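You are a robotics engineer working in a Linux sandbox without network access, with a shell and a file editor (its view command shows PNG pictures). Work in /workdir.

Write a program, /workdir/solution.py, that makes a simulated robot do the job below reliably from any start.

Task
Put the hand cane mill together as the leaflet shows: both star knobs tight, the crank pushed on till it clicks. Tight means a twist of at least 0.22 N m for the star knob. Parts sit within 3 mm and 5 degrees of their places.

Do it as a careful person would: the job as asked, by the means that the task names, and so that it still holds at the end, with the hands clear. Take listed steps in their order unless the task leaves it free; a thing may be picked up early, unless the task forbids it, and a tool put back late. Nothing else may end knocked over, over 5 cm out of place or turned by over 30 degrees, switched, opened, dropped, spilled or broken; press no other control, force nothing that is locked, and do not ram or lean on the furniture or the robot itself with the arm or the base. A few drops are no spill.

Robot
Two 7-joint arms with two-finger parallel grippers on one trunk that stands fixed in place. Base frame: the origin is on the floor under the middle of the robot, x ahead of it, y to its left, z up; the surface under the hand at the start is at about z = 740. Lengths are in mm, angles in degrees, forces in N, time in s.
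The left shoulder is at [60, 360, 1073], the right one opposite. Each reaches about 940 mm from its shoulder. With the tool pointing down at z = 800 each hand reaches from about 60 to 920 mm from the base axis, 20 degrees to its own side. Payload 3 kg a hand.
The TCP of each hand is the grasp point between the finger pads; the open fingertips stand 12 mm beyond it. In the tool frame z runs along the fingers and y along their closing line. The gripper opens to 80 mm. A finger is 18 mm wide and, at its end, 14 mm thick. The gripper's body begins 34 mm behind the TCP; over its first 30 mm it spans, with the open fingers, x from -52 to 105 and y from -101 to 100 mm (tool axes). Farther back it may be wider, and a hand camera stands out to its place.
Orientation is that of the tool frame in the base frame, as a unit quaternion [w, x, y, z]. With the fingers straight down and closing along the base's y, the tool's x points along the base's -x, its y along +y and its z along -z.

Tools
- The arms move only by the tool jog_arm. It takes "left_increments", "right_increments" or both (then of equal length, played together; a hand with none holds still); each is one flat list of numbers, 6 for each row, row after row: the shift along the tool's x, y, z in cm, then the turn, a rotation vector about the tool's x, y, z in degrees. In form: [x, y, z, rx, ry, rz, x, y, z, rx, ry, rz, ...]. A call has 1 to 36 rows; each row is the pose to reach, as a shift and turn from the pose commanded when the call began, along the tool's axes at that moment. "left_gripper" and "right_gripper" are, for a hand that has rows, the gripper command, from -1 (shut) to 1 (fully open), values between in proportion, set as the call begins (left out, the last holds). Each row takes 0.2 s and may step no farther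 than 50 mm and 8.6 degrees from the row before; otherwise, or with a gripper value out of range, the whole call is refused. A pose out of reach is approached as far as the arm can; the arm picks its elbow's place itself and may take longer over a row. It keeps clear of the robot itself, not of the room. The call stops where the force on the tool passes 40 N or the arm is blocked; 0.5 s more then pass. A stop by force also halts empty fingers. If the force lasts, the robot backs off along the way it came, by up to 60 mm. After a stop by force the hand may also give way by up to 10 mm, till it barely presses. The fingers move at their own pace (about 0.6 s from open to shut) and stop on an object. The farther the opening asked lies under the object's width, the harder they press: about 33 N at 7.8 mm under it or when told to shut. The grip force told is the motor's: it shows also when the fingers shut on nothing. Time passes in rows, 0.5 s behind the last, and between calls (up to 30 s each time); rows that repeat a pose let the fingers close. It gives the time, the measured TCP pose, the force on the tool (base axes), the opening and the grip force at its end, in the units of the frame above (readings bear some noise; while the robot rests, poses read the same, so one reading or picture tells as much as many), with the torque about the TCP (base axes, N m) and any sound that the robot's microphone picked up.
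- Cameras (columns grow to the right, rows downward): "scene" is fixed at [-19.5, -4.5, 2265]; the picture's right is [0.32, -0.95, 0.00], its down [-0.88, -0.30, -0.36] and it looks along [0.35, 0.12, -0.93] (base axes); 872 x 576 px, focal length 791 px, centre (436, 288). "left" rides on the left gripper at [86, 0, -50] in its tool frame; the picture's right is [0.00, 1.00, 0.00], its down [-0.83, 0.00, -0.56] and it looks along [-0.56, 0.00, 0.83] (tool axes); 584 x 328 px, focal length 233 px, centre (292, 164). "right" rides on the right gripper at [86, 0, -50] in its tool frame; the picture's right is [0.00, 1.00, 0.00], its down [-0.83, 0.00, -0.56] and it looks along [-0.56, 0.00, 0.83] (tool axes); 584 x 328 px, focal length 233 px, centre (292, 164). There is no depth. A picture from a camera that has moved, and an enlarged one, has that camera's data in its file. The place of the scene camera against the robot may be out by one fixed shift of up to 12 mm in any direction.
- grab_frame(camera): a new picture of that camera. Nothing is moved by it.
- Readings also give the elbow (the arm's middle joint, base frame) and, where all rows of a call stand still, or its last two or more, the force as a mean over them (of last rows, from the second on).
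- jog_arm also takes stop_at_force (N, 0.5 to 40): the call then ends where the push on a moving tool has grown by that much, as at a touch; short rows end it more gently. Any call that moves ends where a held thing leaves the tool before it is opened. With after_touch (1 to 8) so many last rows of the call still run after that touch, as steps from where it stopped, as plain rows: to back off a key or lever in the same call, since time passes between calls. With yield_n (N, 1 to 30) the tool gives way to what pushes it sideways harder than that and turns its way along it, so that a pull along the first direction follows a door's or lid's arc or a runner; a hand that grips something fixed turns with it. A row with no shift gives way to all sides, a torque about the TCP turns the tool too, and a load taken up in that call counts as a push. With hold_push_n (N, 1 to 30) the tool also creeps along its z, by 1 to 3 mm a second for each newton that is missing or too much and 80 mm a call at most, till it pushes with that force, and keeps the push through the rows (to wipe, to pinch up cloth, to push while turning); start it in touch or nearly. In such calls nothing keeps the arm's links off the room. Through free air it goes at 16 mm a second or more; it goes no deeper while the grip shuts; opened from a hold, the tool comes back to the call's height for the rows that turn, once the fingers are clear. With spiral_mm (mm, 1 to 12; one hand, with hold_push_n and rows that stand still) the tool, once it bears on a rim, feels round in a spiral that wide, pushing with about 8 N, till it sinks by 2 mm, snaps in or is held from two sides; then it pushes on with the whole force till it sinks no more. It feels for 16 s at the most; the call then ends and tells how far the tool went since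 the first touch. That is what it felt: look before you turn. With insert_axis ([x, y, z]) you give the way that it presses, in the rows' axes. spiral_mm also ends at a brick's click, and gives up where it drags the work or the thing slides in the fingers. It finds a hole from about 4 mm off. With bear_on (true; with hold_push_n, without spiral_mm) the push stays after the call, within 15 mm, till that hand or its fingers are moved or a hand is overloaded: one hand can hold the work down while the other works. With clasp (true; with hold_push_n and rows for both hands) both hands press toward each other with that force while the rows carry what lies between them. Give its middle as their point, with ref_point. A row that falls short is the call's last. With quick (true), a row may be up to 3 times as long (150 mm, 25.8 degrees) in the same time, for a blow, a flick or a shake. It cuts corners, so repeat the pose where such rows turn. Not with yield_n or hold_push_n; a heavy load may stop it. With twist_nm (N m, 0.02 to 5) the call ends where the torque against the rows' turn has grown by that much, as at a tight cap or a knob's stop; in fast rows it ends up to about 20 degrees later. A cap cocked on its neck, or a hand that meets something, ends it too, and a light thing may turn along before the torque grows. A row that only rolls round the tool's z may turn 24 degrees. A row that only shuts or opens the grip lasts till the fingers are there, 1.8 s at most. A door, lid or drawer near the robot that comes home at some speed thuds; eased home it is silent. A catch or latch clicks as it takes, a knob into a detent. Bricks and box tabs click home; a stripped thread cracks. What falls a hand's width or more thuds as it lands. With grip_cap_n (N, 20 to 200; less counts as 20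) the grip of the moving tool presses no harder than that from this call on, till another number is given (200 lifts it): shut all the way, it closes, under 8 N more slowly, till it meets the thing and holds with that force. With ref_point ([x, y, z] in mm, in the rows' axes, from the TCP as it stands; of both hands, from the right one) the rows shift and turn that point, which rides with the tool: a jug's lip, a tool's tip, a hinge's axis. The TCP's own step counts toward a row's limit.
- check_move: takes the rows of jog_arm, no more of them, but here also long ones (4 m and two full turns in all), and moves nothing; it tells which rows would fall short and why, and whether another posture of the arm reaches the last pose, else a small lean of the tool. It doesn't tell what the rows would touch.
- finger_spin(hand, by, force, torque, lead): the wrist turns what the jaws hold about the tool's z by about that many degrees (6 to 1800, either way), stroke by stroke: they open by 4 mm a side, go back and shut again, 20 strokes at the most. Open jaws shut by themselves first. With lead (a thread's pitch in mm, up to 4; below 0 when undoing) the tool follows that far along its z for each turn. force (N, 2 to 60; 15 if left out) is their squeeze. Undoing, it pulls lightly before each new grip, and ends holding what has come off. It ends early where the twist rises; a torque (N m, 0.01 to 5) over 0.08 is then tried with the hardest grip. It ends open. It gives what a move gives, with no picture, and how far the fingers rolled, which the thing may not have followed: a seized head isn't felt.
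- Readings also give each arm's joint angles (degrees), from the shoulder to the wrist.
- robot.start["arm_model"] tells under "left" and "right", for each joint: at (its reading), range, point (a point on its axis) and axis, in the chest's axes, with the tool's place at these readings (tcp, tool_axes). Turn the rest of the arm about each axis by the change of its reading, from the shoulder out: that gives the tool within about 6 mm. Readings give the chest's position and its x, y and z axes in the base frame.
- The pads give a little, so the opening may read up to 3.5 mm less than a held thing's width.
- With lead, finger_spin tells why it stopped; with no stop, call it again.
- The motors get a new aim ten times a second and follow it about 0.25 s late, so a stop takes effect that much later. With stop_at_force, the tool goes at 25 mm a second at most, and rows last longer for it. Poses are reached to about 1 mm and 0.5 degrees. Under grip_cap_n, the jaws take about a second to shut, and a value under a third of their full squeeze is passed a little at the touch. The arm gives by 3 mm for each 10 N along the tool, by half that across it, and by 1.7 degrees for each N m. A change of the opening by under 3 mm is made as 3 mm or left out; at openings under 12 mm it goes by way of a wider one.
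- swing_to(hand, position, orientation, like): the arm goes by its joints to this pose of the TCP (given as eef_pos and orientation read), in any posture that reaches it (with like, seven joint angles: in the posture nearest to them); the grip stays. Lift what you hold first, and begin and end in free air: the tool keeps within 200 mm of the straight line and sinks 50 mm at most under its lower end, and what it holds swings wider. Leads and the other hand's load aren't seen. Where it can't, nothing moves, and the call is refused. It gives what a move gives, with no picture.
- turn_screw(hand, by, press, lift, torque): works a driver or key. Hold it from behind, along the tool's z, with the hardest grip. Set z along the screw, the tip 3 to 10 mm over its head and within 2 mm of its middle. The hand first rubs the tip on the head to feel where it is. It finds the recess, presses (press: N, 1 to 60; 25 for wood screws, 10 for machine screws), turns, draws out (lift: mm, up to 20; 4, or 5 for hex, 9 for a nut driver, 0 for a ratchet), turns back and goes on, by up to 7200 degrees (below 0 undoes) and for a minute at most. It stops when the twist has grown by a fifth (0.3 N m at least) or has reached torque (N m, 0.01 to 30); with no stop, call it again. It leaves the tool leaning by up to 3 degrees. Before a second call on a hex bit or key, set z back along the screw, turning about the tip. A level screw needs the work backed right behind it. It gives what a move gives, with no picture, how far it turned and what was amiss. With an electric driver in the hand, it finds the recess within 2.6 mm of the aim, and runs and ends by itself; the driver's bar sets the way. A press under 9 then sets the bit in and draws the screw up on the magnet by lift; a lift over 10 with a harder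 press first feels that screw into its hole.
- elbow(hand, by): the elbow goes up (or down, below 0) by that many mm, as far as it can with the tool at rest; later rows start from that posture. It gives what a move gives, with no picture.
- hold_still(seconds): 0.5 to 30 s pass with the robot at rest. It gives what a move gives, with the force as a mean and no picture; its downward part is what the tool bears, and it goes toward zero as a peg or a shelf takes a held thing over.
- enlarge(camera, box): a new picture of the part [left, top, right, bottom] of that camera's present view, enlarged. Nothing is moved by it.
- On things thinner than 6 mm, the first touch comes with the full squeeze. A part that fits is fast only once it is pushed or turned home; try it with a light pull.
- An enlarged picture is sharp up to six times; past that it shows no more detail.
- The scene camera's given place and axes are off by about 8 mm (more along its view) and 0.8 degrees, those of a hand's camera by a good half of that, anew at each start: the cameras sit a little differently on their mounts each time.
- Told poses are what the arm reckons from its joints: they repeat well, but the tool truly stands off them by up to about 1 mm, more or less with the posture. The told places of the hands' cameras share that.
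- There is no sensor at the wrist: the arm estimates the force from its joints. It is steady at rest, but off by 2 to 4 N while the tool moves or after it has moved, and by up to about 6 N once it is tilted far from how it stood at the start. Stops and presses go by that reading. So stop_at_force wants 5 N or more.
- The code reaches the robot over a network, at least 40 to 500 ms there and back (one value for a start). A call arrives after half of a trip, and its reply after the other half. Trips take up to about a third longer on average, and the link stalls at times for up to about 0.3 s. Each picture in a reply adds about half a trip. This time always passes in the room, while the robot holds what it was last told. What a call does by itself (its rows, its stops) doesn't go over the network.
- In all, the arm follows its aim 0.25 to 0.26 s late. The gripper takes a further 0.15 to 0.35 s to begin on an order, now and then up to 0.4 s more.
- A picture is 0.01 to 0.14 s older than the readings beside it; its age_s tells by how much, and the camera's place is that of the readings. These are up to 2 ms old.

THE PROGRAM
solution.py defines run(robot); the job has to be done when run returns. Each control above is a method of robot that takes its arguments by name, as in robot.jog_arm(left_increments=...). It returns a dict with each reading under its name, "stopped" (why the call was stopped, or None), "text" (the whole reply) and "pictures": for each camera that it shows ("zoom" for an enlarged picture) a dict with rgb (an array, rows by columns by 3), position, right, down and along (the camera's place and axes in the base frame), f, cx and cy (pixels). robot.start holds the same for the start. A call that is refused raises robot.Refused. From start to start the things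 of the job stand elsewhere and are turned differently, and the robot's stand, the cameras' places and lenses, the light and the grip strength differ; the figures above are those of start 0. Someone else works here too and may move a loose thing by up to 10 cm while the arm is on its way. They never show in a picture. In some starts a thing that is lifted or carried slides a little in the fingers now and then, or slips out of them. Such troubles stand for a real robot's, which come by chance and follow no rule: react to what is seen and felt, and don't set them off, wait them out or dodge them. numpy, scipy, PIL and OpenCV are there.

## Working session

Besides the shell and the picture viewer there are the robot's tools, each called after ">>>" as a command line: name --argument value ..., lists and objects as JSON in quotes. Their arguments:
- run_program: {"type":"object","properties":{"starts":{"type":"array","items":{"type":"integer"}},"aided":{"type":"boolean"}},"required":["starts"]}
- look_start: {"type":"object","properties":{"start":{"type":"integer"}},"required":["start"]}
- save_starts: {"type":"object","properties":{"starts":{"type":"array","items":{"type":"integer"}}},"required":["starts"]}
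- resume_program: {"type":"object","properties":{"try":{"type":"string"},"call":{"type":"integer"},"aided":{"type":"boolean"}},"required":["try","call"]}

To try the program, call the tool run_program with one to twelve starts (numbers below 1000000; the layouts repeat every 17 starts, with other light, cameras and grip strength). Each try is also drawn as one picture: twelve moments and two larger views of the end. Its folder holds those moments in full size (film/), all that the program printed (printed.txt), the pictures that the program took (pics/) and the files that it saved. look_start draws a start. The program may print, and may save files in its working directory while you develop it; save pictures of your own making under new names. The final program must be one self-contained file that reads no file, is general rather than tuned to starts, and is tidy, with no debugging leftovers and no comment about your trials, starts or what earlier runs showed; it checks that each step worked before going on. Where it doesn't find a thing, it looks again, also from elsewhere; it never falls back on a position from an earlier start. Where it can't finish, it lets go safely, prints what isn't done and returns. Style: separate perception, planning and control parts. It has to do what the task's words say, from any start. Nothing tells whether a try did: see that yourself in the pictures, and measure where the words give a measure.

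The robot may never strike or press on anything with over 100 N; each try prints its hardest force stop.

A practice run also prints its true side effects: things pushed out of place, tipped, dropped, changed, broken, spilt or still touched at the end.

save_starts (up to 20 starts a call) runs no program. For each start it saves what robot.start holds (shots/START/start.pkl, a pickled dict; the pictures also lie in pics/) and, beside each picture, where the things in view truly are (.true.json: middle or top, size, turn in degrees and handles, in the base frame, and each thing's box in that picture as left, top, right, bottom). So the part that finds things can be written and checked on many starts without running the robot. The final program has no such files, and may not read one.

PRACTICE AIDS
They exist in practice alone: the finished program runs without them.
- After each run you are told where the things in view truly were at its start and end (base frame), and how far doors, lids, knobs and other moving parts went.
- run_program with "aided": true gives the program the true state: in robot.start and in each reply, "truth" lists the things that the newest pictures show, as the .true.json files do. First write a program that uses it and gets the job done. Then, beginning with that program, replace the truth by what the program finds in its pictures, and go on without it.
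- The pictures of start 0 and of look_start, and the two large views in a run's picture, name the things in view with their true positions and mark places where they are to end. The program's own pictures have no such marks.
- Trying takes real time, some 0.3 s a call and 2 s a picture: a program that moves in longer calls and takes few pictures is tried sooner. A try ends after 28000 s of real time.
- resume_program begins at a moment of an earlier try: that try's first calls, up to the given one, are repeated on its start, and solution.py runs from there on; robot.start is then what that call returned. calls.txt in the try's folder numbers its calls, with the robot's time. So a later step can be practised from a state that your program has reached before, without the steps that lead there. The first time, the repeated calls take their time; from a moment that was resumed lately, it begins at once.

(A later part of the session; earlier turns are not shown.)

>>> run_program --starts '[31245,80,81,82,83,85,86,87,88,90,91,93]'

```text
start 31245: the program ran to its end; ended at 1583 s after 646 calls; force stops 0; side effects: none; picture: runs/057_start31245/film.png
truly, at the start (base frame, mm): juice pan middle [466.0, 344.0, 752.0], turned 78.0 degrees; pulp sieve middle [484.0, 510.0, 750.0], turned -76.0 degrees; low bearing block middle [681.0, 25.0, 749.0], turned -70.0 degrees; tall bearing block middle [822.0, -72.0, 764.0], turned 76.0 degrees; pinned bearing block middle [435.0, 164.0, 755.0], turned 168.0 degrees; rubber buffer middle [456.0, -301.0, 748.0], turned 136.0 degrees; low bearing block middle [708.0, -80.0, 749.0], turned 96.0 degrees; tall bearing block middle [598.0, -22.0, 764.0], turned 126.0 degrees; pinned bearing block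 middle [721.0, -176.0, 755.0], turned -91.0 degrees; rubber buffer middle [653.0, -272.0, 748.0], turned 159.0 degrees; short roller middle [613.0, 475.0, 776.0], turned 15.0 degrees; long roller middle [697.0, 485.0, 776.0], turned 15.0 degrees; bridge plate middle [715.0, 196.0, 759.0], turned -66.0 degrees; gear cover middle [704.0, 684.0, 811.0], turned 67.0 degrees; star knob middle [595.0, -359.0, 754.0], turned 80.0 degrees; star knob middle [393.0, -5.0, 754.0], turned -143.0 degrees
truly, at the end (base frame, mm): juice pan middle [551.0, 169.0, 762.0], turned 92.0 degrees; pulp sieve middle [551.0, 168.0, 772.0], turned 92.0 degrees; low bearing block middle [555.0, 110.0, 803.0], turned 93.0 degrees; pinned bearing block middle [549.0, 227.0, 876.0], turned -87.0 degrees; rubber buffer middle [556.0, 110.0, 887.0], turned -146.0 degrees; tall bearing block middle [555.0, 110.0, 836.0], turned -87.0 degrees; pinned bearing block middle [555.0, 110.0, 876.0], turned -87.0 degrees; rubber buffer middle [549.0, 227.0, 887.0], turned -63.0 degrees; short roller middle [552.0, 180.0, 812.0], turned 3.0 degrees; long roller middle [552.0, 167.0, 861.0], turned -177.0 degrees; bridge plate middle [552.0, 168.0, 901.0], turned -88.0 degrees; gear cover middle [547.0, 261.0, 821.0], turned -87.0 degrees; star knob middle [534.0, 109.0, 920.0], turned 106.0 degrees; star knob middle [571.0, 227.0, 920.0], turned -139.0 degrees; crank middle [559.0, 43.0, 817.0], turned 4.0 degrees
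The mill is put together.
filled 17 cpu 117 wall 1743 rss 211

start 80: the program ran to its end; ended at 1183 s after 539 calls; force stops 0; side effects: none; picture: runs/057_start80/film.png
truly, at the start (base frame, mm): juice pan middle [501.0, 329.0, 752.0], turned -150.0 degrees; pulp sieve middle [585.0, 648.0, 750.0], turned -110.0 degrees; low bearing block middle [807.0, -242.0, 749.0], turned -158.0 degrees; tall bearing block middle [402.0, 71.0, 764.0], turned 46.0 degrees; pinned bearing block middle [716.0, -170.0, 755.0], turned -172.0 degrees; rubber buffer middle [553.0, -379.0, 748.0], turned 32.0 degrees; low bearing block middle [522.0, -199.0, 749.0], turned -28.0 degrees; tall bearing block middle [499.0, -127.0, 764.0], turned -150.0 degrees; pinned bearing block middle [452.0, -20.0, 755.0], turned -88.0 degrees; rubber buffer middle [551.0, -314.0, 748.0], turned 133.0 degrees; short roller middle [634.0, 430.0, 776.0], turned -4.0 degrees; long roller middle [716.0, 410.0, 776.0], turned -4.0 degrees; bridge plate middle [706.0, 29.0, 759.0], turned -115.0 degrees; gear cover middle [790.0, 351.0, 811.0], turned -2.0 degrees; star knob middle [425.0, -281.0, 754.0], turned -104.0 degrees; star knob middle [416.0, -90.0, 754.0], turned 121.0 degrees
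truly, at the end (base frame, mm): juice pan middle [552.0, 112.0, 762.0], turned 91.0 degrees; pulp sieve middle [553.0, 112.0, 772.0], turned 92.0 degrees; tall bearing block middle [552.0, 171.0, 836.0], turned 92.0 degrees; pinned bearing block middle [555.0, 54.0, 876.0], turned 91.0 degrees; rubber buffer middle [551.0, 171.0, 887.0], turned -171.0 degrees; low bearing block middle [555.0, 55.0, 803.0], turned 92.0 degrees; tall bearing block middle [555.0, 55.0, 836.0], turned -89.0 degrees; pinned bearing block middle [552.0, 171.0, 876.0], turned 91.0 degrees; rubber buffer middle [555.0, 55.0, 887.0], turned 132.0 degrees; short roller middle [553.0, 123.0, 812.0], turned 1.0 degrees; long roller middle [553.0, 112.0, 861.0], turned -179.0 degrees; bridge plate middle [552.0, 112.0, 901.0], turned -88.0 degrees; gear cover middle [551.0, 205.0, 821.0], turned -89.0 degrees; star knob middle [533.0, 54.0, 920.0], turned -134.0 degrees; star knob middle [573.0, 171.0, 920.0], turned 107.0 degrees; crank middle [556.0, -13.0, 817.0], turned 3.0 degrees
The mill is put together.
filled 17 cpu 68 wall 1373 rss 213

start 81: the program ran to its end; ended at 1182 s after 522 calls; force stops 0; side effects: none; picture: runs/057_start81/film.png
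truly, at the start (base frame, mm): juice pan middle [414.0, 269.0, 752.0], turned -110.0 degrees; pulp sieve middle [524.0, 557.0, 750.0], turned -109.0 degrees; tall bearing block middle [508.0, -318.0, 764.0], turned 133.0 degrees; pinned bearing block middle [710.0, -59.0, 755.0], turned -171.0 degrees; rubber buffer middle [773.0, -371.0, 748.0], turned -1.0 degrees; low bearing block middle [619.0, -66.0, 749.0], turned -69.0 degrees; tall bearing block middle [416.0, -295.0, 764.0], turned -125.0 degrees; pinned bearing block middle [352.0, 65.0, 755.0], turned -173.0 degrees; rubber buffer middle [472.0, -380.0, 748.0], turned -83.0 degrees; short roller middle [627.0, 377.0, 776.0], turned 17.0 degrees; long roller middle [711.0, 389.0, 776.0], turned 17.0 degrees; bridge plate middle [688.0, 102.0, 759.0], turned -78.0 degrees; gear cover middle [641.0, 560.0, 811.0], turned -5.0 degrees; star knob middle [389.0, -102.0, 754.0], turned -178.0 degrees; star knob middle [775.0, -299.0, 754.0], turned -74.0 degrees; crank middle [654.0, -220.0, 753.0], turned -13.0 degrees
truly, at the end (base frame, mm): juice pan middle [549.0, 86.0, 762.0], turned -94.0 degrees; pulp sieve middle [549.0, 87.0, 772.0], turned -94.0 degrees; pinned bearing block middle [553.0, 146.0, 876.0], turned -94.0 degrees; rubber buffer middle [545.0, 29.0, 887.0], turned 35.0 degrees; low bearing block middle [546.0, 30.0, 803.0], turned -94.0 degrees; tall bearing block middle [546.0, 29.0, 836.0], turned -93.0 degrees; pinned bearing block middle [545.0, 29.0, 876.0], turned 86.0 degrees; rubber buffer middle [552.0, 146.0, 887.0], turned -11.0 degrees; short roller middle [550.0, 98.0, 812.0], turned -4.0 degrees; long roller middle [549.0, 86.0, 861.0], turned 176.0 degrees; bridge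 plate middle [549.0, 88.0, 901.0], turned -94.0 degrees; gear cover middle [554.0, 180.0, 821.0], turned -94.0 degrees; star knob middle [524.0, 31.0, 920.0], turned 166.0 degrees; star knob middle [574.0, 144.0, 920.0], turned -81.0 degrees; crank middle [542.0, -39.0, 817.0], turned -3.0 degrees
The mill is put together.
filled 17 cpu 70 wall 1364 rss 213

start 82: the program ran to its end; ended at 1497 s after 595 calls; force stops 0; side effects: none; picture: runs/057_start82/film.png
truly, at the start (base frame, mm): juice pan middle [410.0, 290.0, 752.0], turned -122.0 degrees; pulp sieve middle [376.0, 546.0, 750.0], turned 66.0 degrees; low bearing block middle [497.0, 79.0, 749.0], turned -152.0 degrees; tall bearing block middle [849.0, -83.0, 764.0], turned -91.0 degrees; pinned bearing block middle [777.0, 47.0, 755.0], turned -176.0 degrees; rubber buffer middle [490.0, 191.0, 748.0], turned 152.0 degrees; low bearing block middle [502.0, -58.0, 749.0], turned -3.0 degrees; tall bearing block middle [680.0, 59.0, 764.0], turned 14.0 degrees; pinned bearing block middle [390.0, 111.0, 755.0], turned -161.0 degrees; rubber buffer middle [674.0, 129.0, 748.0], turned 52.0 degrees; short roller middle [637.0, 508.0, 776.0], turned -9.0 degrees; long roller middle [718.0, 482.0, 776.0], turned -9.0 degrees; bridge plate middle [755.0, 226.0, 759.0], turned -101.0 degrees; gear cover middle [800.0, 656.0, 811.0], turned 34.0 degrees; star knob middle [577.0, 71.0, 754.0], turned 137.0 degrees; star knob middle [601.0, -292.0, 754.0], turned -112.0 degrees
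truly, at the end (base frame, mm): juice pan middle [580.0, 233.0, 762.0], turned -87.0 degrees; pulp sieve middle [581.0, 233.0, 772.0], turned 93.0 degrees; low bearing block middle [584.0, 175.0, 803.0], turned -86.0 degrees; tall bearing block middle [584.0, 176.0, 836.0], turned 93.0 degrees; pinned bearing block middle [584.0, 175.0, 876.0], turned 93.0 degrees; rubber buffer middle [585.0, 175.0, 887.0], turned -64.0 degrees; short roller middle [580.0, 244.0, 812.0], turned 3.0 degrees; long roller middle [581.0, 232.0, 861.0], turned -177.0 degrees; bridge plate middle [581.0, 233.0, 901.0], turned -87.0 degrees; gear cover middle [576.0, 326.0, 821.0], turned -87.0 degrees; star knob middle [563.0, 174.0, 920.0], turned 170.0 degrees; star knob middle [598.0, 293.0, 920.0], turned -14.0 degrees; crank middle [589.0, 108.0, 817.0], turned 4.0 degrees
The mill is put together.
filled 17 cpu 76 wall 1664 rss 216

start 83: the program ran to its end; ended at 1421 s after 570 calls; force stops 0; side effects: none; picture: runs/057_start83/film.png
truly, at the start (base frame, mm): juice pan middle [463.0, 275.0, 752.0], turned 17.0 degrees; pulp sieve middle [478.0, 526.0, 750.0], turned -120.0 degrees; low bearing block middle [718.0, 139.0, 749.0], turned 67.0 degrees; tall bearing block middle [675.0, 36.0, 764.0], turned -3.0 degrees; pinned bearing block middle [865.0, 225.0, 755.0], turned 16.0 degrees; rubber buffer middle [507.0, -330.0, 748.0], turned -33.0 degrees; low bearing block middle [725.0, -47.0, 749.0], turned 37.0 degrees; tall bearing block middle [586.0, -8.0, 764.0], turned 124.0 degrees; pinned bearing block middle [500.0, 48.0, 755.0], turned -91.0 degrees; rubber buffer middle [825.0, -124.0, 748.0], turned 73.0 degrees; short roller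 middle [716.0, 403.0, 776.0], turned -1.0 degrees; long roller middle [799.0, 389.0, 776.0], turned -1.0 degrees; bridge plate middle [777.0, 80.0, 759.0], turned -96.0 degrees; gear cover middle [838.0, 571.0, 811.0], turned -144.0 degrees; star knob middle [405.0, 124.0, 754.0], turned 3.0 degrees; star knob middle [705.0, -106.0, 754.0], turned -10.0 degrees
truly, at the end (base frame, mm): juice pan middle [622.0, 155.0, 762.0], turned -95.0 degrees; pulp sieve middle [623.0, 154.0, 772.0], turned 85.0 degrees; tall bearing block middle [618.0, 97.0, 836.0], turned 85.0 degrees; pinned bearing block middle [629.0, 213.0, 876.0], turned -95.0 degrees; rubber buffer middle [618.0, 96.0, 887.0], turned -110.0 degrees; low bearing block middle [618.0, 97.0, 803.0], turned -95.0 degrees; pinned bearing block middle [618.0, 96.0, 876.0], turned -96.0 degrees; rubber buffer middle [629.0, 213.0, 887.0], turned -85.0 degrees; short roller middle [624.0, 166.0, 812.0], turned -5.0 degrees; long roller middle [623.0, 153.0, 861.0], turned 175.0 degrees; bridge plate middle [624.0, 154.0, 901.0], turned -95.0 degrees; gear cover middle [632.0, 247.0, 821.0], turned -96.0 degrees; star knob middle [650.0, 211.0, 920.0], turned 33.0 degrees; star knob middle [597.0, 99.0, 920.0], turned -21.0 degrees; crank middle [612.0, 29.0, 817.0], turned -5.0 degrees
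The mill is put together.
filled 17 cpu 91 wall 1573 rss 213

start 85: the program ran to its end; ended at 1635 s after 652 calls; force stops 0; side effects: none; picture: runs/057_start85/film.png
truly, at the start (base frame, mm): juice pan middle [355.0, 92.0, 752.0], turned -100.0 degrees; pulp sieve middle [699.0, 691.0, 750.0], turned 119.0 degrees; low bearing block middle [416.0, 286.0, 749.0], turned -148.0 degrees; tall bearing block middle [520.0, 62.0, 764.0], turned -121.0 degrees; pinned bearing block middle [437.0, -145.0, 755.0], turned -140.0 degrees; rubber buffer middle [770.0, -267.0, 748.0], turned 6.0 degrees; low bearing block middle [690.0, -298.0, 749.0], turned 11.0 degrees; tall bearing block middle [511.0, -70.0, 764.0], turned -82.0 degrees; pinned bearing block middle [672.0, 2.0, 755.0], turned -128.0 degrees; rubber buffer middle [711.0, -63.0, 748.0], turned -178.0 degrees; short roller middle [658.0, 440.0, 776.0], turned 11.0 degrees; long roller middle [743.0, 443.0, 776.0], turned 11.0 degrees; bridge plate middle [709.0, 127.0, 759.0], turned -102.0 degrees; gear cover middle [389.0, 418.0, 811.0], turned 13.0 degrees; star knob middle [542.0, -226.0, 754.0], turned 87.0 degrees; star knob middle [594.0, 35.0, 754.0], turned -92.0 degrees
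truly, at the end (base frame, mm): juice pan middle [550.0, 203.0, 762.0], turned -93.0 degrees; pulp sieve middle [549.0, 202.0, 772.0], turned 87.0 degrees; rubber buffer middle [546.0, 147.0, 887.0], turned 169.0 degrees; low bearing block middle [547.0, 146.0, 803.0], turned -93.0 degrees; tall bearing block middle [547.0, 146.0, 836.0], turned 87.0 degrees; pinned bearing block middle [547.0, 146.0, 876.0], turned -93.0 degrees; rubber buffer middle [553.0, 262.0, 887.0], turned -41.0 degrees; short roller middle [551.0, 215.0, 812.0], turned -3.0 degrees; long roller middle [550.0, 202.0, 861.0], turned 177.0 degrees; bridge plate middle [550.0, 204.0, 901.0], turned -93.0 degrees; gear cover middle [555.0, 296.0, 821.0], turned -93.0 degrees; star knob middle [574.0, 261.0, 920.0], turned 32.0 degrees; star knob middle [526.0, 147.0, 920.0], turned -136.0 degrees; crank middle [544.0, 78.0, 817.0], turned -3.0 degrees
The mill is put together.
filled 17 cpu 78 wall 1690 rss 180

start 86: the program ran to its end; ended at 1239 s after 553 calls; force stops 0; side effects: none; picture: runs/057_start86/film.png
truly, at the start (base frame, mm): juice pan middle [342.0, 282.0, 752.0], turned 118.0 degrees; pulp sieve middle [375.0, 444.0, 750.0], turned 60.0 degrees; low bearing block middle [634.0, -34.0, 749.0], turned -81.0 degrees; tall bearing block middle [492.0, -130.0, 764.0], turned 108.0 degrees; pinned bearing block middle [411.0, 114.0, 755.0], turned -169.0 degrees; rubber buffer middle [546.0, -139.0, 748.0], turned 92.0 degrees; low bearing block middle [507.0, -20.0, 749.0], turned -120.0 degrees; tall bearing block middle [608.0, -118.0, 764.0], turned -156.0 degrees; pinned bearing block middle [506.0, -353.0, 755.0], turned 80.0 degrees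; rubber buffer middle [821.0, -197.0, 748.0], turned -139.0 degrees; short roller middle [532.0, 328.0, 776.0], turned -4.0 degrees; long roller middle [615.0, 309.0, 776.0], turned -4.0 degrees; bridge plate middle [688.0, 80.0, 759.0], turned -88.0 degrees; gear cover middle [722.0, 432.0, 811.0], turned -164.0 degrees; star knob middle [427.0, -407.0, 754.0], turned -103.0 degrees; star knob middle [701.0, -171.0, 754.0], turned -49.0 degrees
truly, at the end (base frame, mm): juice pan middle [527.0, 81.0, 762.0], turned 91.0 degrees; pulp sieve middle [527.0, 81.0, 772.0], turned -89.0 degrees; low bearing block middle [529.0, 23.0, 803.0], turned -89.0 degrees; tall bearing block middle [529.0, 23.0, 836.0], turned -89.0 degrees; pinned bearing block middle [526.0, 140.0, 876.0], turned 91.0 degrees; rubber buffer middle [529.0, 23.0, 887.0], turned -162.0 degrees; pinned bearing block middle [529.0, 23.0, 876.0], turned 91.0 degrees; rubber buffer middle [525.0, 140.0, 887.0], turned -63.0 degrees; short roller middle [527.0, 92.0, 812.0], turned 1.0 degrees; long roller middle [527.0, 80.0, 861.0], turned -179.0 degrees; bridge plate middle [527.0, 82.0, 901.0], turned -89.0 degrees; gear cover middle [526.0, 174.0, 821.0], turned -89.0 degrees; star knob middle [507.0, 23.0, 920.0], turned -13.0 degrees; star knob middle [548.0, 140.0, 920.0], turned -6.0 degrees; crank middle [530.0, -45.0, 817.0], turned 2.0 degrees
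The mill is put together.
filled 17 cpu 79 wall 1436 rss 206

start 87: the program ran to its end; ended at 2071 s after 784 calls; force stops 0; side effects: none; picture: runs/057_start87/film.png
truly, at the start (base frame, mm): juice pan middle [450.0, 291.0, 752.0], turned -43.0 degrees; pulp sieve middle [651.0, 596.0, 750.0], turned -52.0 degrees; low bearing block middle [603.0, -355.0, 749.0], turned 15.0 degrees; tall bearing block middle [651.0, -267.0, 764.0], turned 83.0 degrees; pinned bearing block middle [822.0, -10.0, 755.0], turned -27.0 degrees; rubber buffer middle [659.0, -17.0, 748.0], turned -142.0 degrees; low bearing block middle [650.0, 30.0, 749.0], turned -103.0 degrees; tall bearing block middle [898.0, -185.0, 764.0], turned 166.0 degrees; pinned bearing block middle [498.0, -24.0, 755.0], turned -165.0 degrees; rubber buffer middle [730.0, -140.0, 748.0], turned 179.0 degrees; short roller middle [726.0, 360.0, 776.0], turned 4.0 degrees; long roller middle [811.0, 353.0, 776.0], turned 4.0 degrees; bridge plate middle [796.0, 119.0, 759.0], turned -70.0 degrees; gear cover middle [861.0, 562.0, 811.0], turned -56.0 degrees; star knob middle [690.0, -78.0, 754.0], turned -124.0 degrees; star knob middle [385.0, -149.0, 754.0], turned 118.0 degrees
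truly, at the end (base frame, mm): juice pan middle [614.0, 169.0, 762.0], turned -93.0 degrees; pulp sieve middle [613.0, 169.0, 772.0], turned -93.0 degrees; low bearing block middle [611.0, 112.0, 803.0], turned -93.0 degrees; tall bearing block middle [611.0, 111.0, 836.0], turned 88.0 degrees; pinned bearing block middle [616.0, 228.0, 876.0], turned 88.0 degrees; rubber buffer middle [611.0, 110.0, 887.0], turned 170.0 degrees; low bearing block middle [617.0, 227.0, 803.0], turned 87.0 degrees; tall bearing block middle [616.0, 228.0, 836.0], turned 87.0 degrees; pinned bearing block middle [611.0, 111.0, 876.0], turned -93.0 degrees; short roller middle [614.0, 180.0, 812.0], turned -3.0 degrees; long roller middle [614.0, 167.0, 861.0], turned 178.0 degrees; bridge plate middle [613.0, 168.0, 901.0], turned -93.0 degrees; gear cover middle [618.0, 262.0, 821.0], turned -93.0 degrees; star knob middle [590.0, 112.0, 920.0], turned -139.0 degrees; star knob middle [638.0, 226.0, 920.0], turned 161.0 degrees; crank middle [609.0, 43.0, 817.0], turned -2.0 degrees
The mill is put together.
filled 17 cpu 138 wall 2124 rss 213

start 88: the program ran to its end; ended at 1438 s after 595 calls; force stops 0; side effects: none; picture: runs/057_start88/film.png
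truly, at the start (base frame, mm): juice pan middle [408.0, 289.0, 752.0], turned 3.0 degrees; pulp sieve middle [606.0, 702.0, 750.0], turned -82.0 degrees; low bearing block middle [453.0, -258.0, 749.0], turned 125.0 degrees; tall bearing block middle [732.0, -252.0, 764.0], turned 23.0 degrees; pinned bearing block middle [561.0, 38.0, 755.0], turned -115.0 degrees; rubber buffer middle [581.0, -163.0, 748.0], turned 174.0 degrees; low bearing block middle [351.0, 24.0, 749.0], turned -108.0 degrees; tall bearing block middle [520.0, -68.0, 764.0], turned -108.0 degrees; pinned bearing block middle [458.0, 160.0, 755.0], turned 131.0 degrees; rubber buffer middle [802.0, 2.0, 748.0], turned -73.0 degrees; short roller middle [611.0, 478.0, 776.0], turned -28.0 degrees; long roller middle [679.0, 428.0, 776.0], turned -28.0 degrees; bridge plate middle [703.0, 83.0, 759.0], turned -75.0 degrees; gear cover middle [833.0, 609.0, 811.0], turned 28.0 degrees; star knob middle [622.0, 98.0, 754.0], turned -5.0 degrees; star knob middle [424.0, -144.0, 754.0], turned 83.0 degrees
truly, at the end (base frame, mm): juice pan middle [586.0, 232.0, 762.0], turned -90.0 degrees; pulp sieve middle [586.0, 232.0, 772.0], turned -90.0 degrees; tall bearing block middle [586.0, 175.0, 836.0], turned -90.0 degrees; rubber buffer middle [586.0, 175.0, 887.0], turned -112.0 degrees; low bearing block middle [586.0, 176.0, 803.0], turned 90.0 degrees; pinned bearing block middle [586.0, 176.0, 876.0], turned -90.0 degrees; short roller middle [586.0, 244.0, 812.0], turned 0.0 degrees; long roller middle [586.0, 231.0, 861.0], turned 180.0 degrees; bridge plate middle [586.0, 233.0, 901.0], turned -90.0 degrees; gear cover middle [587.0, 326.0, 821.0], turned -90.0 degrees; star knob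 middle [565.0, 176.0, 920.0], turned -19.0 degrees; star knob middle [608.0, 292.0, 920.0], turned 169.0 degrees; crank middle [586.0, 107.0, 817.0], turned 1.0 degrees
The mill is put together.
filled 17 cpu 80 wall 1596 rss 209

start 90: the program ran to its end; ended at 1306 s after 561 calls; force stops 0; side effects: none; picture: runs/057_start90/film.png
truly, at the start (base frame, mm): juice pan middle [407.0, 314.0, 752.0], turned 125.0 degrees; pulp sieve middle [537.0, 515.0, 750.0], turned 32.0 degrees; low bearing block middle [528.0, -3.0, 749.0], turned -8.0 degrees; tall bearing block middle [675.0, -38.0, 764.0], turned 178.0 degrees; pinned bearing block middle [710.0, 65.0, 755.0], turned 165.0 degrees; rubber buffer middle [631.0, 29.0, 748.0], turned 145.0 degrees; low bearing block middle [604.0, -65.0, 749.0], turned 88.0 degrees; tall bearing block middle [867.0, -307.0, 764.0], turned 164.0 degrees; pinned bearing block middle [452.0, 177.0, 755.0], turned 9.0 degrees; rubber buffer middle [456.0, -191.0, 748.0], turned -116.0 degrees; short roller middle [694.0, 396.0, 776.0], turned 21.0 degrees; long roller middle [777.0, 413.0, 776.0], turned 21.0 degrees; bridge plate middle [794.0, 143.0, 759.0], turned -73.0 degrees; gear cover middle [721.0, 572.0, 811.0], turned -115.0 degrees; star knob middle [844.0, -8.0, 754.0], turned 26.0 degrees; star knob middle [480.0, -253.0, 754.0], turned -118.0 degrees
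truly, at the end (base frame, mm): juice pan middle [621.0, 179.0, 762.0], turned 94.0 degrees; pulp sieve middle [622.0, 179.0, 772.0], turned -86.0 degrees; low bearing block middle [626.0, 122.0, 803.0], turned 94.0 degrees; tall bearing block middle [627.0, 121.0, 836.0], turned 94.0 degrees; rubber buffer middle [627.0, 121.0, 887.0], turned 105.0 degrees; pinned bearing block middle [627.0, 121.0, 876.0], turned -86.0 degrees; short roller middle [621.0, 189.0, 812.0], turned 4.0 degrees; long roller middle [622.0, 177.0, 861.0], turned -176.0 degrees; bridge plate middle [622.0, 180.0, 901.0], turned -86.0 degrees; gear cover middle [616.0, 271.0, 821.0], turned -86.0 degrees; star knob middle [639.0, 239.0, 920.0], turned -82.0 degrees; star knob middle [605.0, 120.0, 920.0], turned -132.0 degrees; crank middle [632.0, 53.0, 817.0], turned 4.0 degrees
The mill is put together.
filled 17 cpu 74 wall 1465 rss 213

start 91: the program ran to its end; ended at 1733 s after 675 calls; force stops 0; side effects: none; picture: runs/057_start91/film.png
truly, at the start (base frame, mm): juice pan middle [428.0, 331.0, 752.0], turned -37.0 degrees; pulp sieve middle [447.0, 506.0, 750.0], turned 90.0 degrees; low bearing block middle [827.0, -97.0, 749.0], turned 106.0 degrees; tall bearing block middle [427.0, -37.0, 764.0], turned -62.0 degrees; pinned bearing block middle [768.0, 117.0, 755.0], turned -87.0 degrees; rubber buffer middle [556.0, -152.0, 748.0], turned -41.0 degrees; low bearing block middle [570.0, -97.0, 749.0], turned 168.0 degrees; tall bearing block middle [630.0, -334.0, 764.0], turned -154.0 degrees; pinned bearing block middle [437.0, -228.0, 755.0], turned 79.0 degrees; rubber buffer middle [565.0, -383.0, 748.0], turned -62.0 degrees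; short roller middle [661.0, 290.0, 776.0], turned -9.0 degrees; long roller middle [741.0, 263.0, 776.0], turned -9.0 degrees; bridge plate middle [758.0, 4.0, 759.0], turned -85.0 degrees; gear cover middle [717.0, 554.0, 811.0], turned 118.0 degrees; star knob middle [692.0, -75.0, 754.0], turned -152.0 degrees; star knob middle [674.0, -186.0, 754.0], turned 6.0 degrees
truly, at the end (base frame, mm): juice pan middle [593.0, 50.0, 762.0], turned -85.0 degrees; pulp sieve middle [594.0, 49.0, 772.0], turned 95.0 degrees; tall bearing block middle [598.0, -7.0, 836.0], turned 95.0 degrees; pinned bearing block middle [588.0, 109.0, 876.0], turned -85.0 degrees; low bearing block middle [598.0, -8.0, 803.0], turned 95.0 degrees; pinned bearing block middle [598.0, -8.0, 876.0], turned -85.0 degrees; rubber buffer middle [599.0, -8.0, 887.0], turned -116.0 degrees; short roller middle [593.0, 61.0, 812.0], turned 5.0 degrees; long roller middle [593.0, 48.0, 861.0], turned -175.0 degrees; bridge plate middle [593.0, 50.0, 901.0], turned -85.0 degrees; gear cover middle [585.0, 142.0, 821.0], turned -85.0 degrees; star knob middle [609.0, 110.0, 920.0], turned -12.0 degrees; star knob middle [577.0, -9.0, 920.0], turned 54.0 degrees; crank middle [605.0, -76.0, 817.0], turned 6.0 degrees
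The mill is put together.
filled 17 cpu 83 wall 1744 rss 188

start 93: the program ran to its end; ended at 3505 s after 1256 calls; force stops 0; side effects: none; picture: runs/057_start93/film.png
truly, at the start (base frame, mm): juice pan middle [526.0, 415.0, 752.0], turned 153.0 degrees; pulp sieve middle [606.0, 627.0, 750.0], turned -25.0 degrees; low bearing block middle [618.0, -42.0, 749.0], turned -173.0 degrees; tall bearing block middle [752.0, 224.0, 764.0], turned 156.0 degrees; pinned bearing block middle [503.0, 51.0, 755.0], turned -136.0 degrees; rubber buffer middle [596.0, -122.0, 748.0], turned -9.0 degrees; low bearing block middle [648.0, 38.0, 749.0], turned 19.0 degrees; tall bearing block middle [391.0, -95.0, 764.0], turned 46.0 degrees; pinned bearing block middle [435.0, 277.0, 755.0], turned -105.0 degrees; rubber buffer middle [342.0, 7.0, 748.0], turned -42.0 degrees; short roller middle [651.0, 454.0, 776.0], turned 6.0 degrees; long roller middle [736.0, 450.0, 776.0], turned 6.0 degrees; bridge plate middle [759.0, 112.0, 759.0], turned -101.0 degrees; gear cover middle [791.0, 638.0, 811.0], turned 158.0 degrees; star knob middle [564.0, 88.0, 754.0], turned 168.0 degrees; star knob middle [703.0, -61.0, 754.0], turned 99.0 degrees
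truly, at the end (base frame, mm): juice pan middle [592.0, 193.0, 762.0], turned 91.0 degrees; pulp sieve middle [593.0, 193.0, 772.0], turned -89.0 degrees; low bearing block middle [591.0, 251.0, 803.0], turned -89.0 degrees; tall bearing block middle [591.0, 252.0, 836.0], turned -89.0 degrees; tall bearing block middle [593.0, 135.0, 836.0], turned 91.0 degrees; pinned bearing block middle [591.0, 251.0, 876.0], turned -89.0 degrees; short roller middle [592.0, 204.0, 812.0], turned 1.0 degrees; long roller middle [593.0, 192.0, 861.0], turned -178.0 degrees; bridge plate middle [592.0, 193.0, 901.0], turned -89.0 degrees; gear cover middle [694.0, 549.0, 773.0], turned 96.0 degrees; star knob middle [612.0, 252.0, 920.0], turned 102.0 degrees; star knob middle [572.0, 135.0, 920.0], turned 106.0 degrees; crank middle [707.0, -171.0, 753.0], turned -19.0 degrees
Stopped: the gear cover lies where no hand can get at it.
Not fitted: gear cover, crank.
filled 15 cpu 998 wall 3710 rss 223
```

```bash
cd /workdir; awk '/STEP 10 gear/{f=1} f' runs/057_start93/log.txt | head -60 | cut -c1-250; echo ......; awk '/STEP 10 gear/{f=1} f' runs/057_start93/log.txt | grep -v "^  " | cut -c1-170 | head -90 | tail -72
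```

```text
==== STEP 10 gear cover call 646 t 1593.2
  648 1602s l jog_a n28 {'gripper': 1.0} [789.6 631.8 921.1] F [2 -2 2] M [0.27 0.08 -0.13] w 79.9 q [-12 55 -15 57 13 69 56] 
  650 1608s l jog_a n25 {'gripper': 1.0} [796.6 645.4 920.8] F [0 -1 0] M [0.05 -0.13 -0.26] w 79.9 q [-26 58 10 51 -9 71 -104] 
  651 1610s l jog_a n8 {'gripper': 1.0} [799.0 648.2 922.3] F [0 -0 0] M [0.05 0.11 -0.08] w 79.9 q [-29 60 16 48 -14 74 -146] 
  653 1615s l jog_a n16 {'gripper': 1.0} [784.3 647.8 922.0] F [1 -2 -0] M [0.21 0.04 -0.08] w 79.9 q [-23 54 3 57 -2 69 -60] 
identify gear c [798 638 819] True gear c 0.56 [791 638 811] up [0.00 0.00 1.00]  <85>
PLAN gear cover left MOVE from [791 638] to [480 600 740] cost 4+2 w 72 lean 0
  655 1622s l jog_a n7 {'gripper': 1.0} [790.3 638.3 942.8] F [0 -3 0] M [0.30 0.08 -0.10] w 79.9 q [-21 54 0 55 -0 71 -43] 
inspect gear c  0.46 [1.6 0.7 -0.0 0.0 0.0 0.5]  <86>
  658 1627s l jog_a n15 {'stop_at_force': 8.0} [789.0 638.3 877.7] F [1 0 0] M [-0.11 -0.02 0.02] w 79.9 q [-21 57 0 58 -0 64 -43] 
  659 1629s l jog_a n1 {'grip_cap_n': 200, 'gripper': -1.0} [789.0 638.4 877.7] F [1 0 0] M [-0.11 0.00 0.01] w 71.8 q [-21 57 0 58 -0 65 -43] 
  660 1630s l jog_a n5  [788.7 638.6 942.6] F [1 -1 -2] M [0.10 0.10 -0.24] w 71.8 q [-21 53 0 56 -0 71 -43] 
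  661 1636s l jog_a n22  [480.1 598.8 923.3] F [-0 0 0] M [-0.12 -0.20 -0.04] w 71.8 q [-29 2 -0 140 -0 37 -89] 
held gear c 0.64 [-1.1 -0.0 1.5 0.0 0.0 -0.2]  <87>
  663 1640s l jog_a n16 {'stop_at_force': 8.0} [479.7 600.7 878.1] F [1 0 1] M [-0.04 -0.05 -0.07] w 71.8 q [-29 9 -0 141 -0 31 -90] 
  664 1641s l jog_a n1 {'gripper': 1.0} [479.6 600.7 878.1] F [1 -1 1] M [0.10 -0.06 0.00] w 79.9 q [-30 8 -0 141 0 30 -90] 
  665 1643s l jog_a n4  [479.6 601.2 944.7] F [-1 -1 0] M [0.25 -0.15 -0.06] w 79.9 q [-29 0 -0 139 0 41 -90] 
PLAN gear cover left seat from [480 600] to [590 287 749] cost 5+0 w 72 lean 0
  667 1649s l jog_a n25 {'gripper': 1.0} [483.4 594.6 949.1] F [1 -2 -1] M [-0.01 0.03 -0.18] w 79.9 q [-27 -0 -2 139 -1 41 77] 
  668 1651s l jog_a n4 {'gripper': 1.0} [484.0 594.1 949.7] F [-0 -3 -2] M [0.32 -0.15 -0.05] w 79.9 q [-27 -0 -2 139 0 42 90] 
inspect gear c  0.62 [-1.2 -0.5 -0.0 0.0 -0.0 0.5]  <88>
  671 1656s l jog_a n14 {'stop_at_force': 8.0} [485.1 592.3 885.1] F [1 -3 1] M [0.31 0.07 -0.16] w 79.9 q [-27 8 -2 141 0 31 92] 
  672 1658s l jog_a n1 {'grip_cap_n': 200, 'gripper': -1.0} [485.1 592.4 885.2] F [2 -3 1] M [0.32 0.10 -0.17] w 71.8 q [-27 8 -2 141 0 31 92] 
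  673 1659s l jog_a n5  [484.7 592.8 951.0] F [0 -1 -3] M [0.11 -0.05 -0.16] w 71.8 q [-27 -1 -2 139 -0 41 92] 
  674 1663s l jog_a n28  [522.0 539.4 1110.6] F [1 -2 1] M [0.11 0.12 -0.21] w 0.0 q [-23 -11 2 125 0 66 54] ## {'stopped': 'stopped in row 13 (left hand): the held thing left the tool', 'heard': 'thud'}
!! SETBACK the gear cover slipped out of the fingers
  675 1665s l jog_a n5  [522.1 539.1 1080.1] F [1 -3 -0] M [0.29 0.03 -0.02] w 0.0 q [-23 -9 2 128 0 61 54] 
  676 1668s l swing n0  [100.0 689.9 1132.6] F [0 -0 2] M [0.04 -0.02 -0.23] w 0.0 q [-83 -41 -0 147 -0 74 -23] 
  681 1676s l jog_a n1 {'gripper': 1.0} [100.1 689.9 1132.6] F [0 -0 2] M [0.05 -0.02 -0.24] w 79.9 q [-83 -41 -0 147 -0 74 -23] 
  682 1680s l swing n0  [482.2 299.1 1341.2] F [3 1 0] M [-0.10 -0.15 -0.31] w 79.9 q [11 -47 -1 140 -14 39 -163] 
refresh left new gear cover [693 549 756] 0.45 up [-1.0 -0.0 0.0] 
  685 1689s l jog_a n25 {'gripper': 1.0} [623.0 445.5 1032.0] F [-1 -2 2] M [0.22 -0.07 -0.12] w 79.9 q [-35 15 30 105 -11 75 -13] 
  686 1693s l jog_a n15 {'gripper': 1.0} [660.8 516.1 924.9] F [1 -2 1] M [0.29 0.14 -0.06] w 79.9 q [-31 23 18 111 -9 47 37] 
  689 1700s l jog_a n24 {'gripper': 1.0} [719.4 575.5 926.0] F [-1 -2 -0] M [0.25 -0.23 -0.15] w 79.9 q [-52 42 42 90 -32 60 -120] 
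  690 1701s l jog_a n4 {'gripper': 1.0} [725.2 581.9 926.3] F [1 -1 0] M [0.11 -0.18 -0.11] w 79.9 q [-53 45 45 88 -35 62 -134] 
  691 1703s l elbow n0 {'by': 300} [725.7 581.5 926.1] F [1 -2 0] M [0.20 0.01 -0.16] w 79.9 q [-32 36 17 89 -12 56 -146] 
  694 1708s l jog_a n16 {'gripper': 1.0} [659.4 580.6 926.6] F [1 -0 0] M [-0.01 0.05 -0.23] w 79.9 q [-22 25 2 106 -2 49 -64] 
identify gear c [686 548 762] True gear c 0.61 [694 549 771] up [0.85 0.53 -0.00]  <89>
!! SETBACK the gear cover lies where no hand can get at it
  697 1735s l jog_a n9  [584.9 554.5 1079.5] F [-0 -1 -1] M [0.05 -0.14 -0.31] w 79.9 q [-23 2 2 115 0 63 -65] 
  698 1737s l swing n0  [99.1 689.7 1133.5] F [1 -1 1] M [0.05 -0.04 -0.15] w 79.9 q [-83 -42 -0 147 -0 74 -23] 
refresh scene new gear cover [695 554 756] 0.30 up [-1.0 0.0 0.0] 
  703 1748s l swing n0  [606.0 485.5 1080.2] F [-0 -1 0] M [0.03 -0.09 -0.05] w 79.9 q [-18 2 5 115 -0 63 93] 
  704 1751s l jog_a n10 {'gripper': 1.0} [707.0 509.7 924.8] F [-1 -3 2] M [0.15 -0.13 -0.31] w 79.9 q [-12 29 -1 100 1 51 93] 
  707 1758s l jog_a n25 {'gripper': 1.0} [707.4 579.4 926.4] F [1 -1 2] M [0.00 0.00 -0.13] w 79.9 q [-40 35 25 94 -18 55 -69] 
  708 1760s l jog_a n8 {'gripper': 1.0} [706.3 597.8 925.5] F [-0 -2 -1] M [0.11 -0.21 -0.31] w 79.9 q [-46 38 32 92 -23 57 -111] 
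  709 1761s l elbow n0 {'by': 300} [706.2 597.8 925.8] F [-1 -3 0] M [0.37 -0.06 -0.29] w 79.9 q [-43 37 28 92 -20 56 -113] 
  712 1766s l jog_a n16 {'gripper': 1.0} [650.0 565.0 925.1] F [-0 -1 0] M [0.05 -0.02 -0.10] w 79.9 q [-32 24 14 110 -7 48 -28] 
identify gear c [688 553 762] True gear c 0.64 [694 549 771] up [0.84 0.54 -0.00]  <90>
!! SETBACK the gear cover lies where no hand can get at it
  715 1793s l jog_a n9  [589.1 543.6 1080.4] F [2 -2 1] M [0.18 0.18 -0.11] w 79.9 q [-34 2 15 115 -1 63 -33] 
  716 1796s l swing n0  [99.6 689.7 1132.9] F [1 -2 1] M [0.21 0.14 -0.18] w 79.9 q [-83 -42 -0 147 0 74 -23] 
  721 1803s l jog_a n1 {'gripper': 1.0} [100.1 689.9 1133.1] F [1 -2 1] M [0.22 0.15 -0.17] w 79.9 q [-83 -42 -0 147 0 74 -23] 
  722 1807s l swing n0  [482.3 299.6 1341.0] F [2 0 0] M [-0.10 -0.08 -0.39] w 79.9 q [12 -47 -1 140 -14 39 -163] 
refresh left new gear cover [697 549 756] 0.47 up [-1.0 -0.0 -0.0] 
  725 1816s l jog_a n25 {'gripper': 1.0} [624.9 416.9 1067.4] F [-1 -2 -0] M [0.17 -0.04 -0.23] w 79.9 q [-32 16 32 98 -12 85 -10] 
  726 1821s l jog_a n19 {'gripper': 1.0} [685.5 504.3 926.3] F [1 -1 2] M [0.17 0.03 -0.24] w 79.9 q [-30 27 18 105 -11 50 69] 
  729 1827s l jog_a n24 {'gripper': 1.0} [707.3 585.7 925.9] F [1 -2 0] M [0.20 -0.01 -0.06] w 79.9 q [-54 41 43 93 -32 59 -91] 
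  730 1829s l jog_a n4 {'gripper': 1.0} [709.5 594.4 925.7] F [1 -2 1] M [0.26 0.12 -0.21] w 79.9 q [-55 43 44 91 -34 60 -106] 
  731 1830s l elbow n0 {'by': 300} [709.4 593.9 925.5] F [0 -0 1] M [-0.08 0.13 -0.08] w 79.9 q [-34 35 17 92 -12 55 -118] 
......
identify gear c [687 553 762] True gear c 0.61 [694 549 771] up [0.85 0.53 -0.00]  <92>
!! SETBACK the gear cover lies where no hand can get at it
refresh left new gear cover [693 549 756] 0.43 up [-1.0 -0.0 -0.0] 
identify gear c [686 548 762] True gear c 0.61 [694 549 771] up [0.85 0.53 -0.00]  <93>
!! SETBACK the gear cover lies where no hand can get at it
refresh left new gear cover [697 549 756] 0.47 up [-1.0 -0.0 -0.0] 
identify gear c [690 548 762] True gear c 0.64 [694 548 771] up [0.84 0.54 -0.00]  <94>
!! SETBACK the gear cover lies where no hand can get at it
refresh left new gear cover [692 549 756] 0.45 up [-1.0 -0.0 -0.0] 
identify gear c [686 548 762] True gear c 0.59 [694 549 771] up [0.85 0.53 0.00]  <95>
!! SETBACK the gear cover lies where no hand can get at it
refresh left new gear cover [694 549 756] 0.45 up [-1.0 -0.0 0.0] 
identify gear c [687 548 762] True gear c 0.59 [694 549 771] up [0.85 0.53 -0.00]  <96>
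!! SETBACK the gear cover lies where no hand can get at it
refresh left new gear cover [697 549 756] 0.47 up [-1.0 -0.0 -0.0] 
identify gear c [690 549 762] True gear c 0.63 [694 549 771] up [0.84 0.54 -0.00]  <97>
!! SETBACK the gear cover lies where no hand can get at it
refresh left new gear cover [692 549 756] 0.45 up [-1.0 -0.0 -0.0] 
identify gear c [685 548 762] True gear c 0.60 [694 549 771] up [0.85 0.53 -0.00]  <98>
!! SETBACK the gear cover lies where no hand can get at it
refresh left new gear cover [698 549 756] 0.47 up [-1.0 -0.0 -0.0] 
identify gear c [691 548 762] True gear c 0.64 [694 549 771] up [0.84 0.54 -0.00]  <99>
!! SETBACK the gear cover lies where no hand can get at it
refresh scene new gear cover [697 554 756] 0.30 up [-1.0 0.0 0.0] 
identify gear c [690 553 762] True gear c 0.63 [694 549 771] up [0.84 0.54 0.00]  <100>
!! SETBACK the gear cover lies where no hand can get at it
refresh scene new gear cover [694 554 756] 0.30 up [-1.0 0.0 0.0] 
identify gear c [688 553 762] True gear c 0.59 [694 549 771] up [0.85 0.53 -0.00]  <101>
!! SETBACK the gear cover lies where no hand can get at it
refresh left new gear cover [697 549 756] 0.47 up [-1.0 -0.0 -0.0] 
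identify gear c [690 548 762] True gear c 0.64 [694 549 771] up [0.84 0.54 -0.00]  <102>
!! SETBACK the gear cover lies where no hand can get at it
refresh left new gear cover [697 549 756] 0.48 up [-1.0 -0.0 -0.0] 
identify gear c [690 548 762] True gear c 0.63 [694 549 771] up [0.84 0.54 -0.00]  <103>
!! SETBACK the gear cover lies where no hand can get at it
refresh left new gear cover [695 549 756] 0.42 up [-1.0 -0.0 0.0] 
identify gear c [688 548 762] True gear c 0.60 [694 549 771] up [0.85 0.53 0.00]  <104>
!! SETBACK the gear cover lies where no hand can get at it
refresh left new gear cover [695 549 756] 0.45 up [-1.0 -0.0 -0.0] 
identify gear c [688 548 762] True gear c 0.59 [694 549 771] up [0.85 0.53 0.00]  <105>
!! SETBACK the gear cover lies where no hand can get at it
refresh left new gear cover [697 550 756] 0.48 up [-1.0 -0.0 -0.0] 
identify gear c [690 549 762] True gear c 0.65 [694 549 771] up [0.84 0.54 0.00]  <106>
!! SETBACK the gear cover lies where no hand can get at it
refresh scene new gear cover [696 554 756] 0.31 up [-1.0 0.0 0.0] 
identify gear c [689 553 762] True gear c 0.63 [694 549 771] up [0.84 0.54 -0.00]  <107>
!! SETBACK the gear cover lies where no hand can get at it
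refresh left new gear cover [697 549 756] 0.47 up [-1.0 -0.0 -0.0] 
identify gear c [690 548 762] True gear c 0.64 [694 548 771] up [0.84 0.54 -0.00]  <108>
!! SETBACK the gear cover lies where no hand can get at it
refresh left new gear cover [695 549 756] 0.46 up [-1.0 -0.0 0.0] 
identify gear c [688 548 762] True gear c 0.57 [694 549 771] up [0.85 0.53 0.00]  <109>
!! SETBACK the gear cover lies where no hand can get at it
refresh left new gear cover [697 550 756] 0.48 up [-1.0 -0.0 -0.0] 
identify gear c [690 549 762] True gear c 0.64 [694 549 771] up [0.84 0.54 -0.00]  <110>
!! SETBACK the gear cover lies where no hand can get at it
refresh scene new gear cover [694 554 756] 0.30 up [-1.0 0.0 0.0] 
identify gear c [687 553 762] True gear c 0.60 [694 549 771] up [0.85 0.53 -0.00]  <111>
!! SETBACK the gear cover lies where no hand can get at it
refresh left new gear cover [692 549 756] 0.44 up [-1.0 -0.0 -0.0] 
identify gear c [685 548 762] True gear c 0.61 [694 549 771] up [0.85 0.53 -0.00]  <112>
!! SETBACK the gear cover lies where no hand can get at it
refresh left new gear cover [695 549 756] 0.42 up [-1.0 -0.0 -0.0] 
identify gear c [688 548 762] True gear c 0.61 [694 549 771] up [0.85 0.53 -0.00]  <113>
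!! SETBACK the gear cover lies where no hand can get at it
refresh left new gear cover [697 549 756] 0.47 up [-1.0 -0.0 -0.0] 
identify gear c [690 548 762] True gear c 0.64 [694 548 771] up [0.84 0.54 -0.00]  <114>
!! SETBACK the gear cover lies where no hand can get at it
refresh left new gear cover [697 549 756] 0.49 up [-1.0 -0.0 -0.0] 
identify gear c [690 548 762] True gear c 0.65 [694 549 771] up [0.84 0.54 -0.00]  <115>
!! SETBACK the gear cover lies where no hand can get at it
refresh scene new gear cover [694 554 756] 0.30 up [-1.0 0.0 -0.0] 
```

```bash
cd /workdir && cat > dev/t.py <<'EOF'
import cv2,numpy as np
im=cv2.imread('runs/057_start93/dbg/089.jpg'); print(im.shape); w=im.shape[1]//3
a=np.vstack([np.hstack([im[:,:w],im[:,w:2*w]]),np.hstack([im[:,2*w:],cv2.resize(cv2.imread(sorted(__import__('glob').glob('runs/057_start93/film/*'))[-1]),(w,im.shape[0]))])])
cv2.imwrite('view/a.jpg',a)
EOF
dev/py dev/t.py; ls runs/057_start93/film | tail -3
```

```text
(328, 1752, 3)
09_3242s.png
10_3382s.png
11_3505s.png
```

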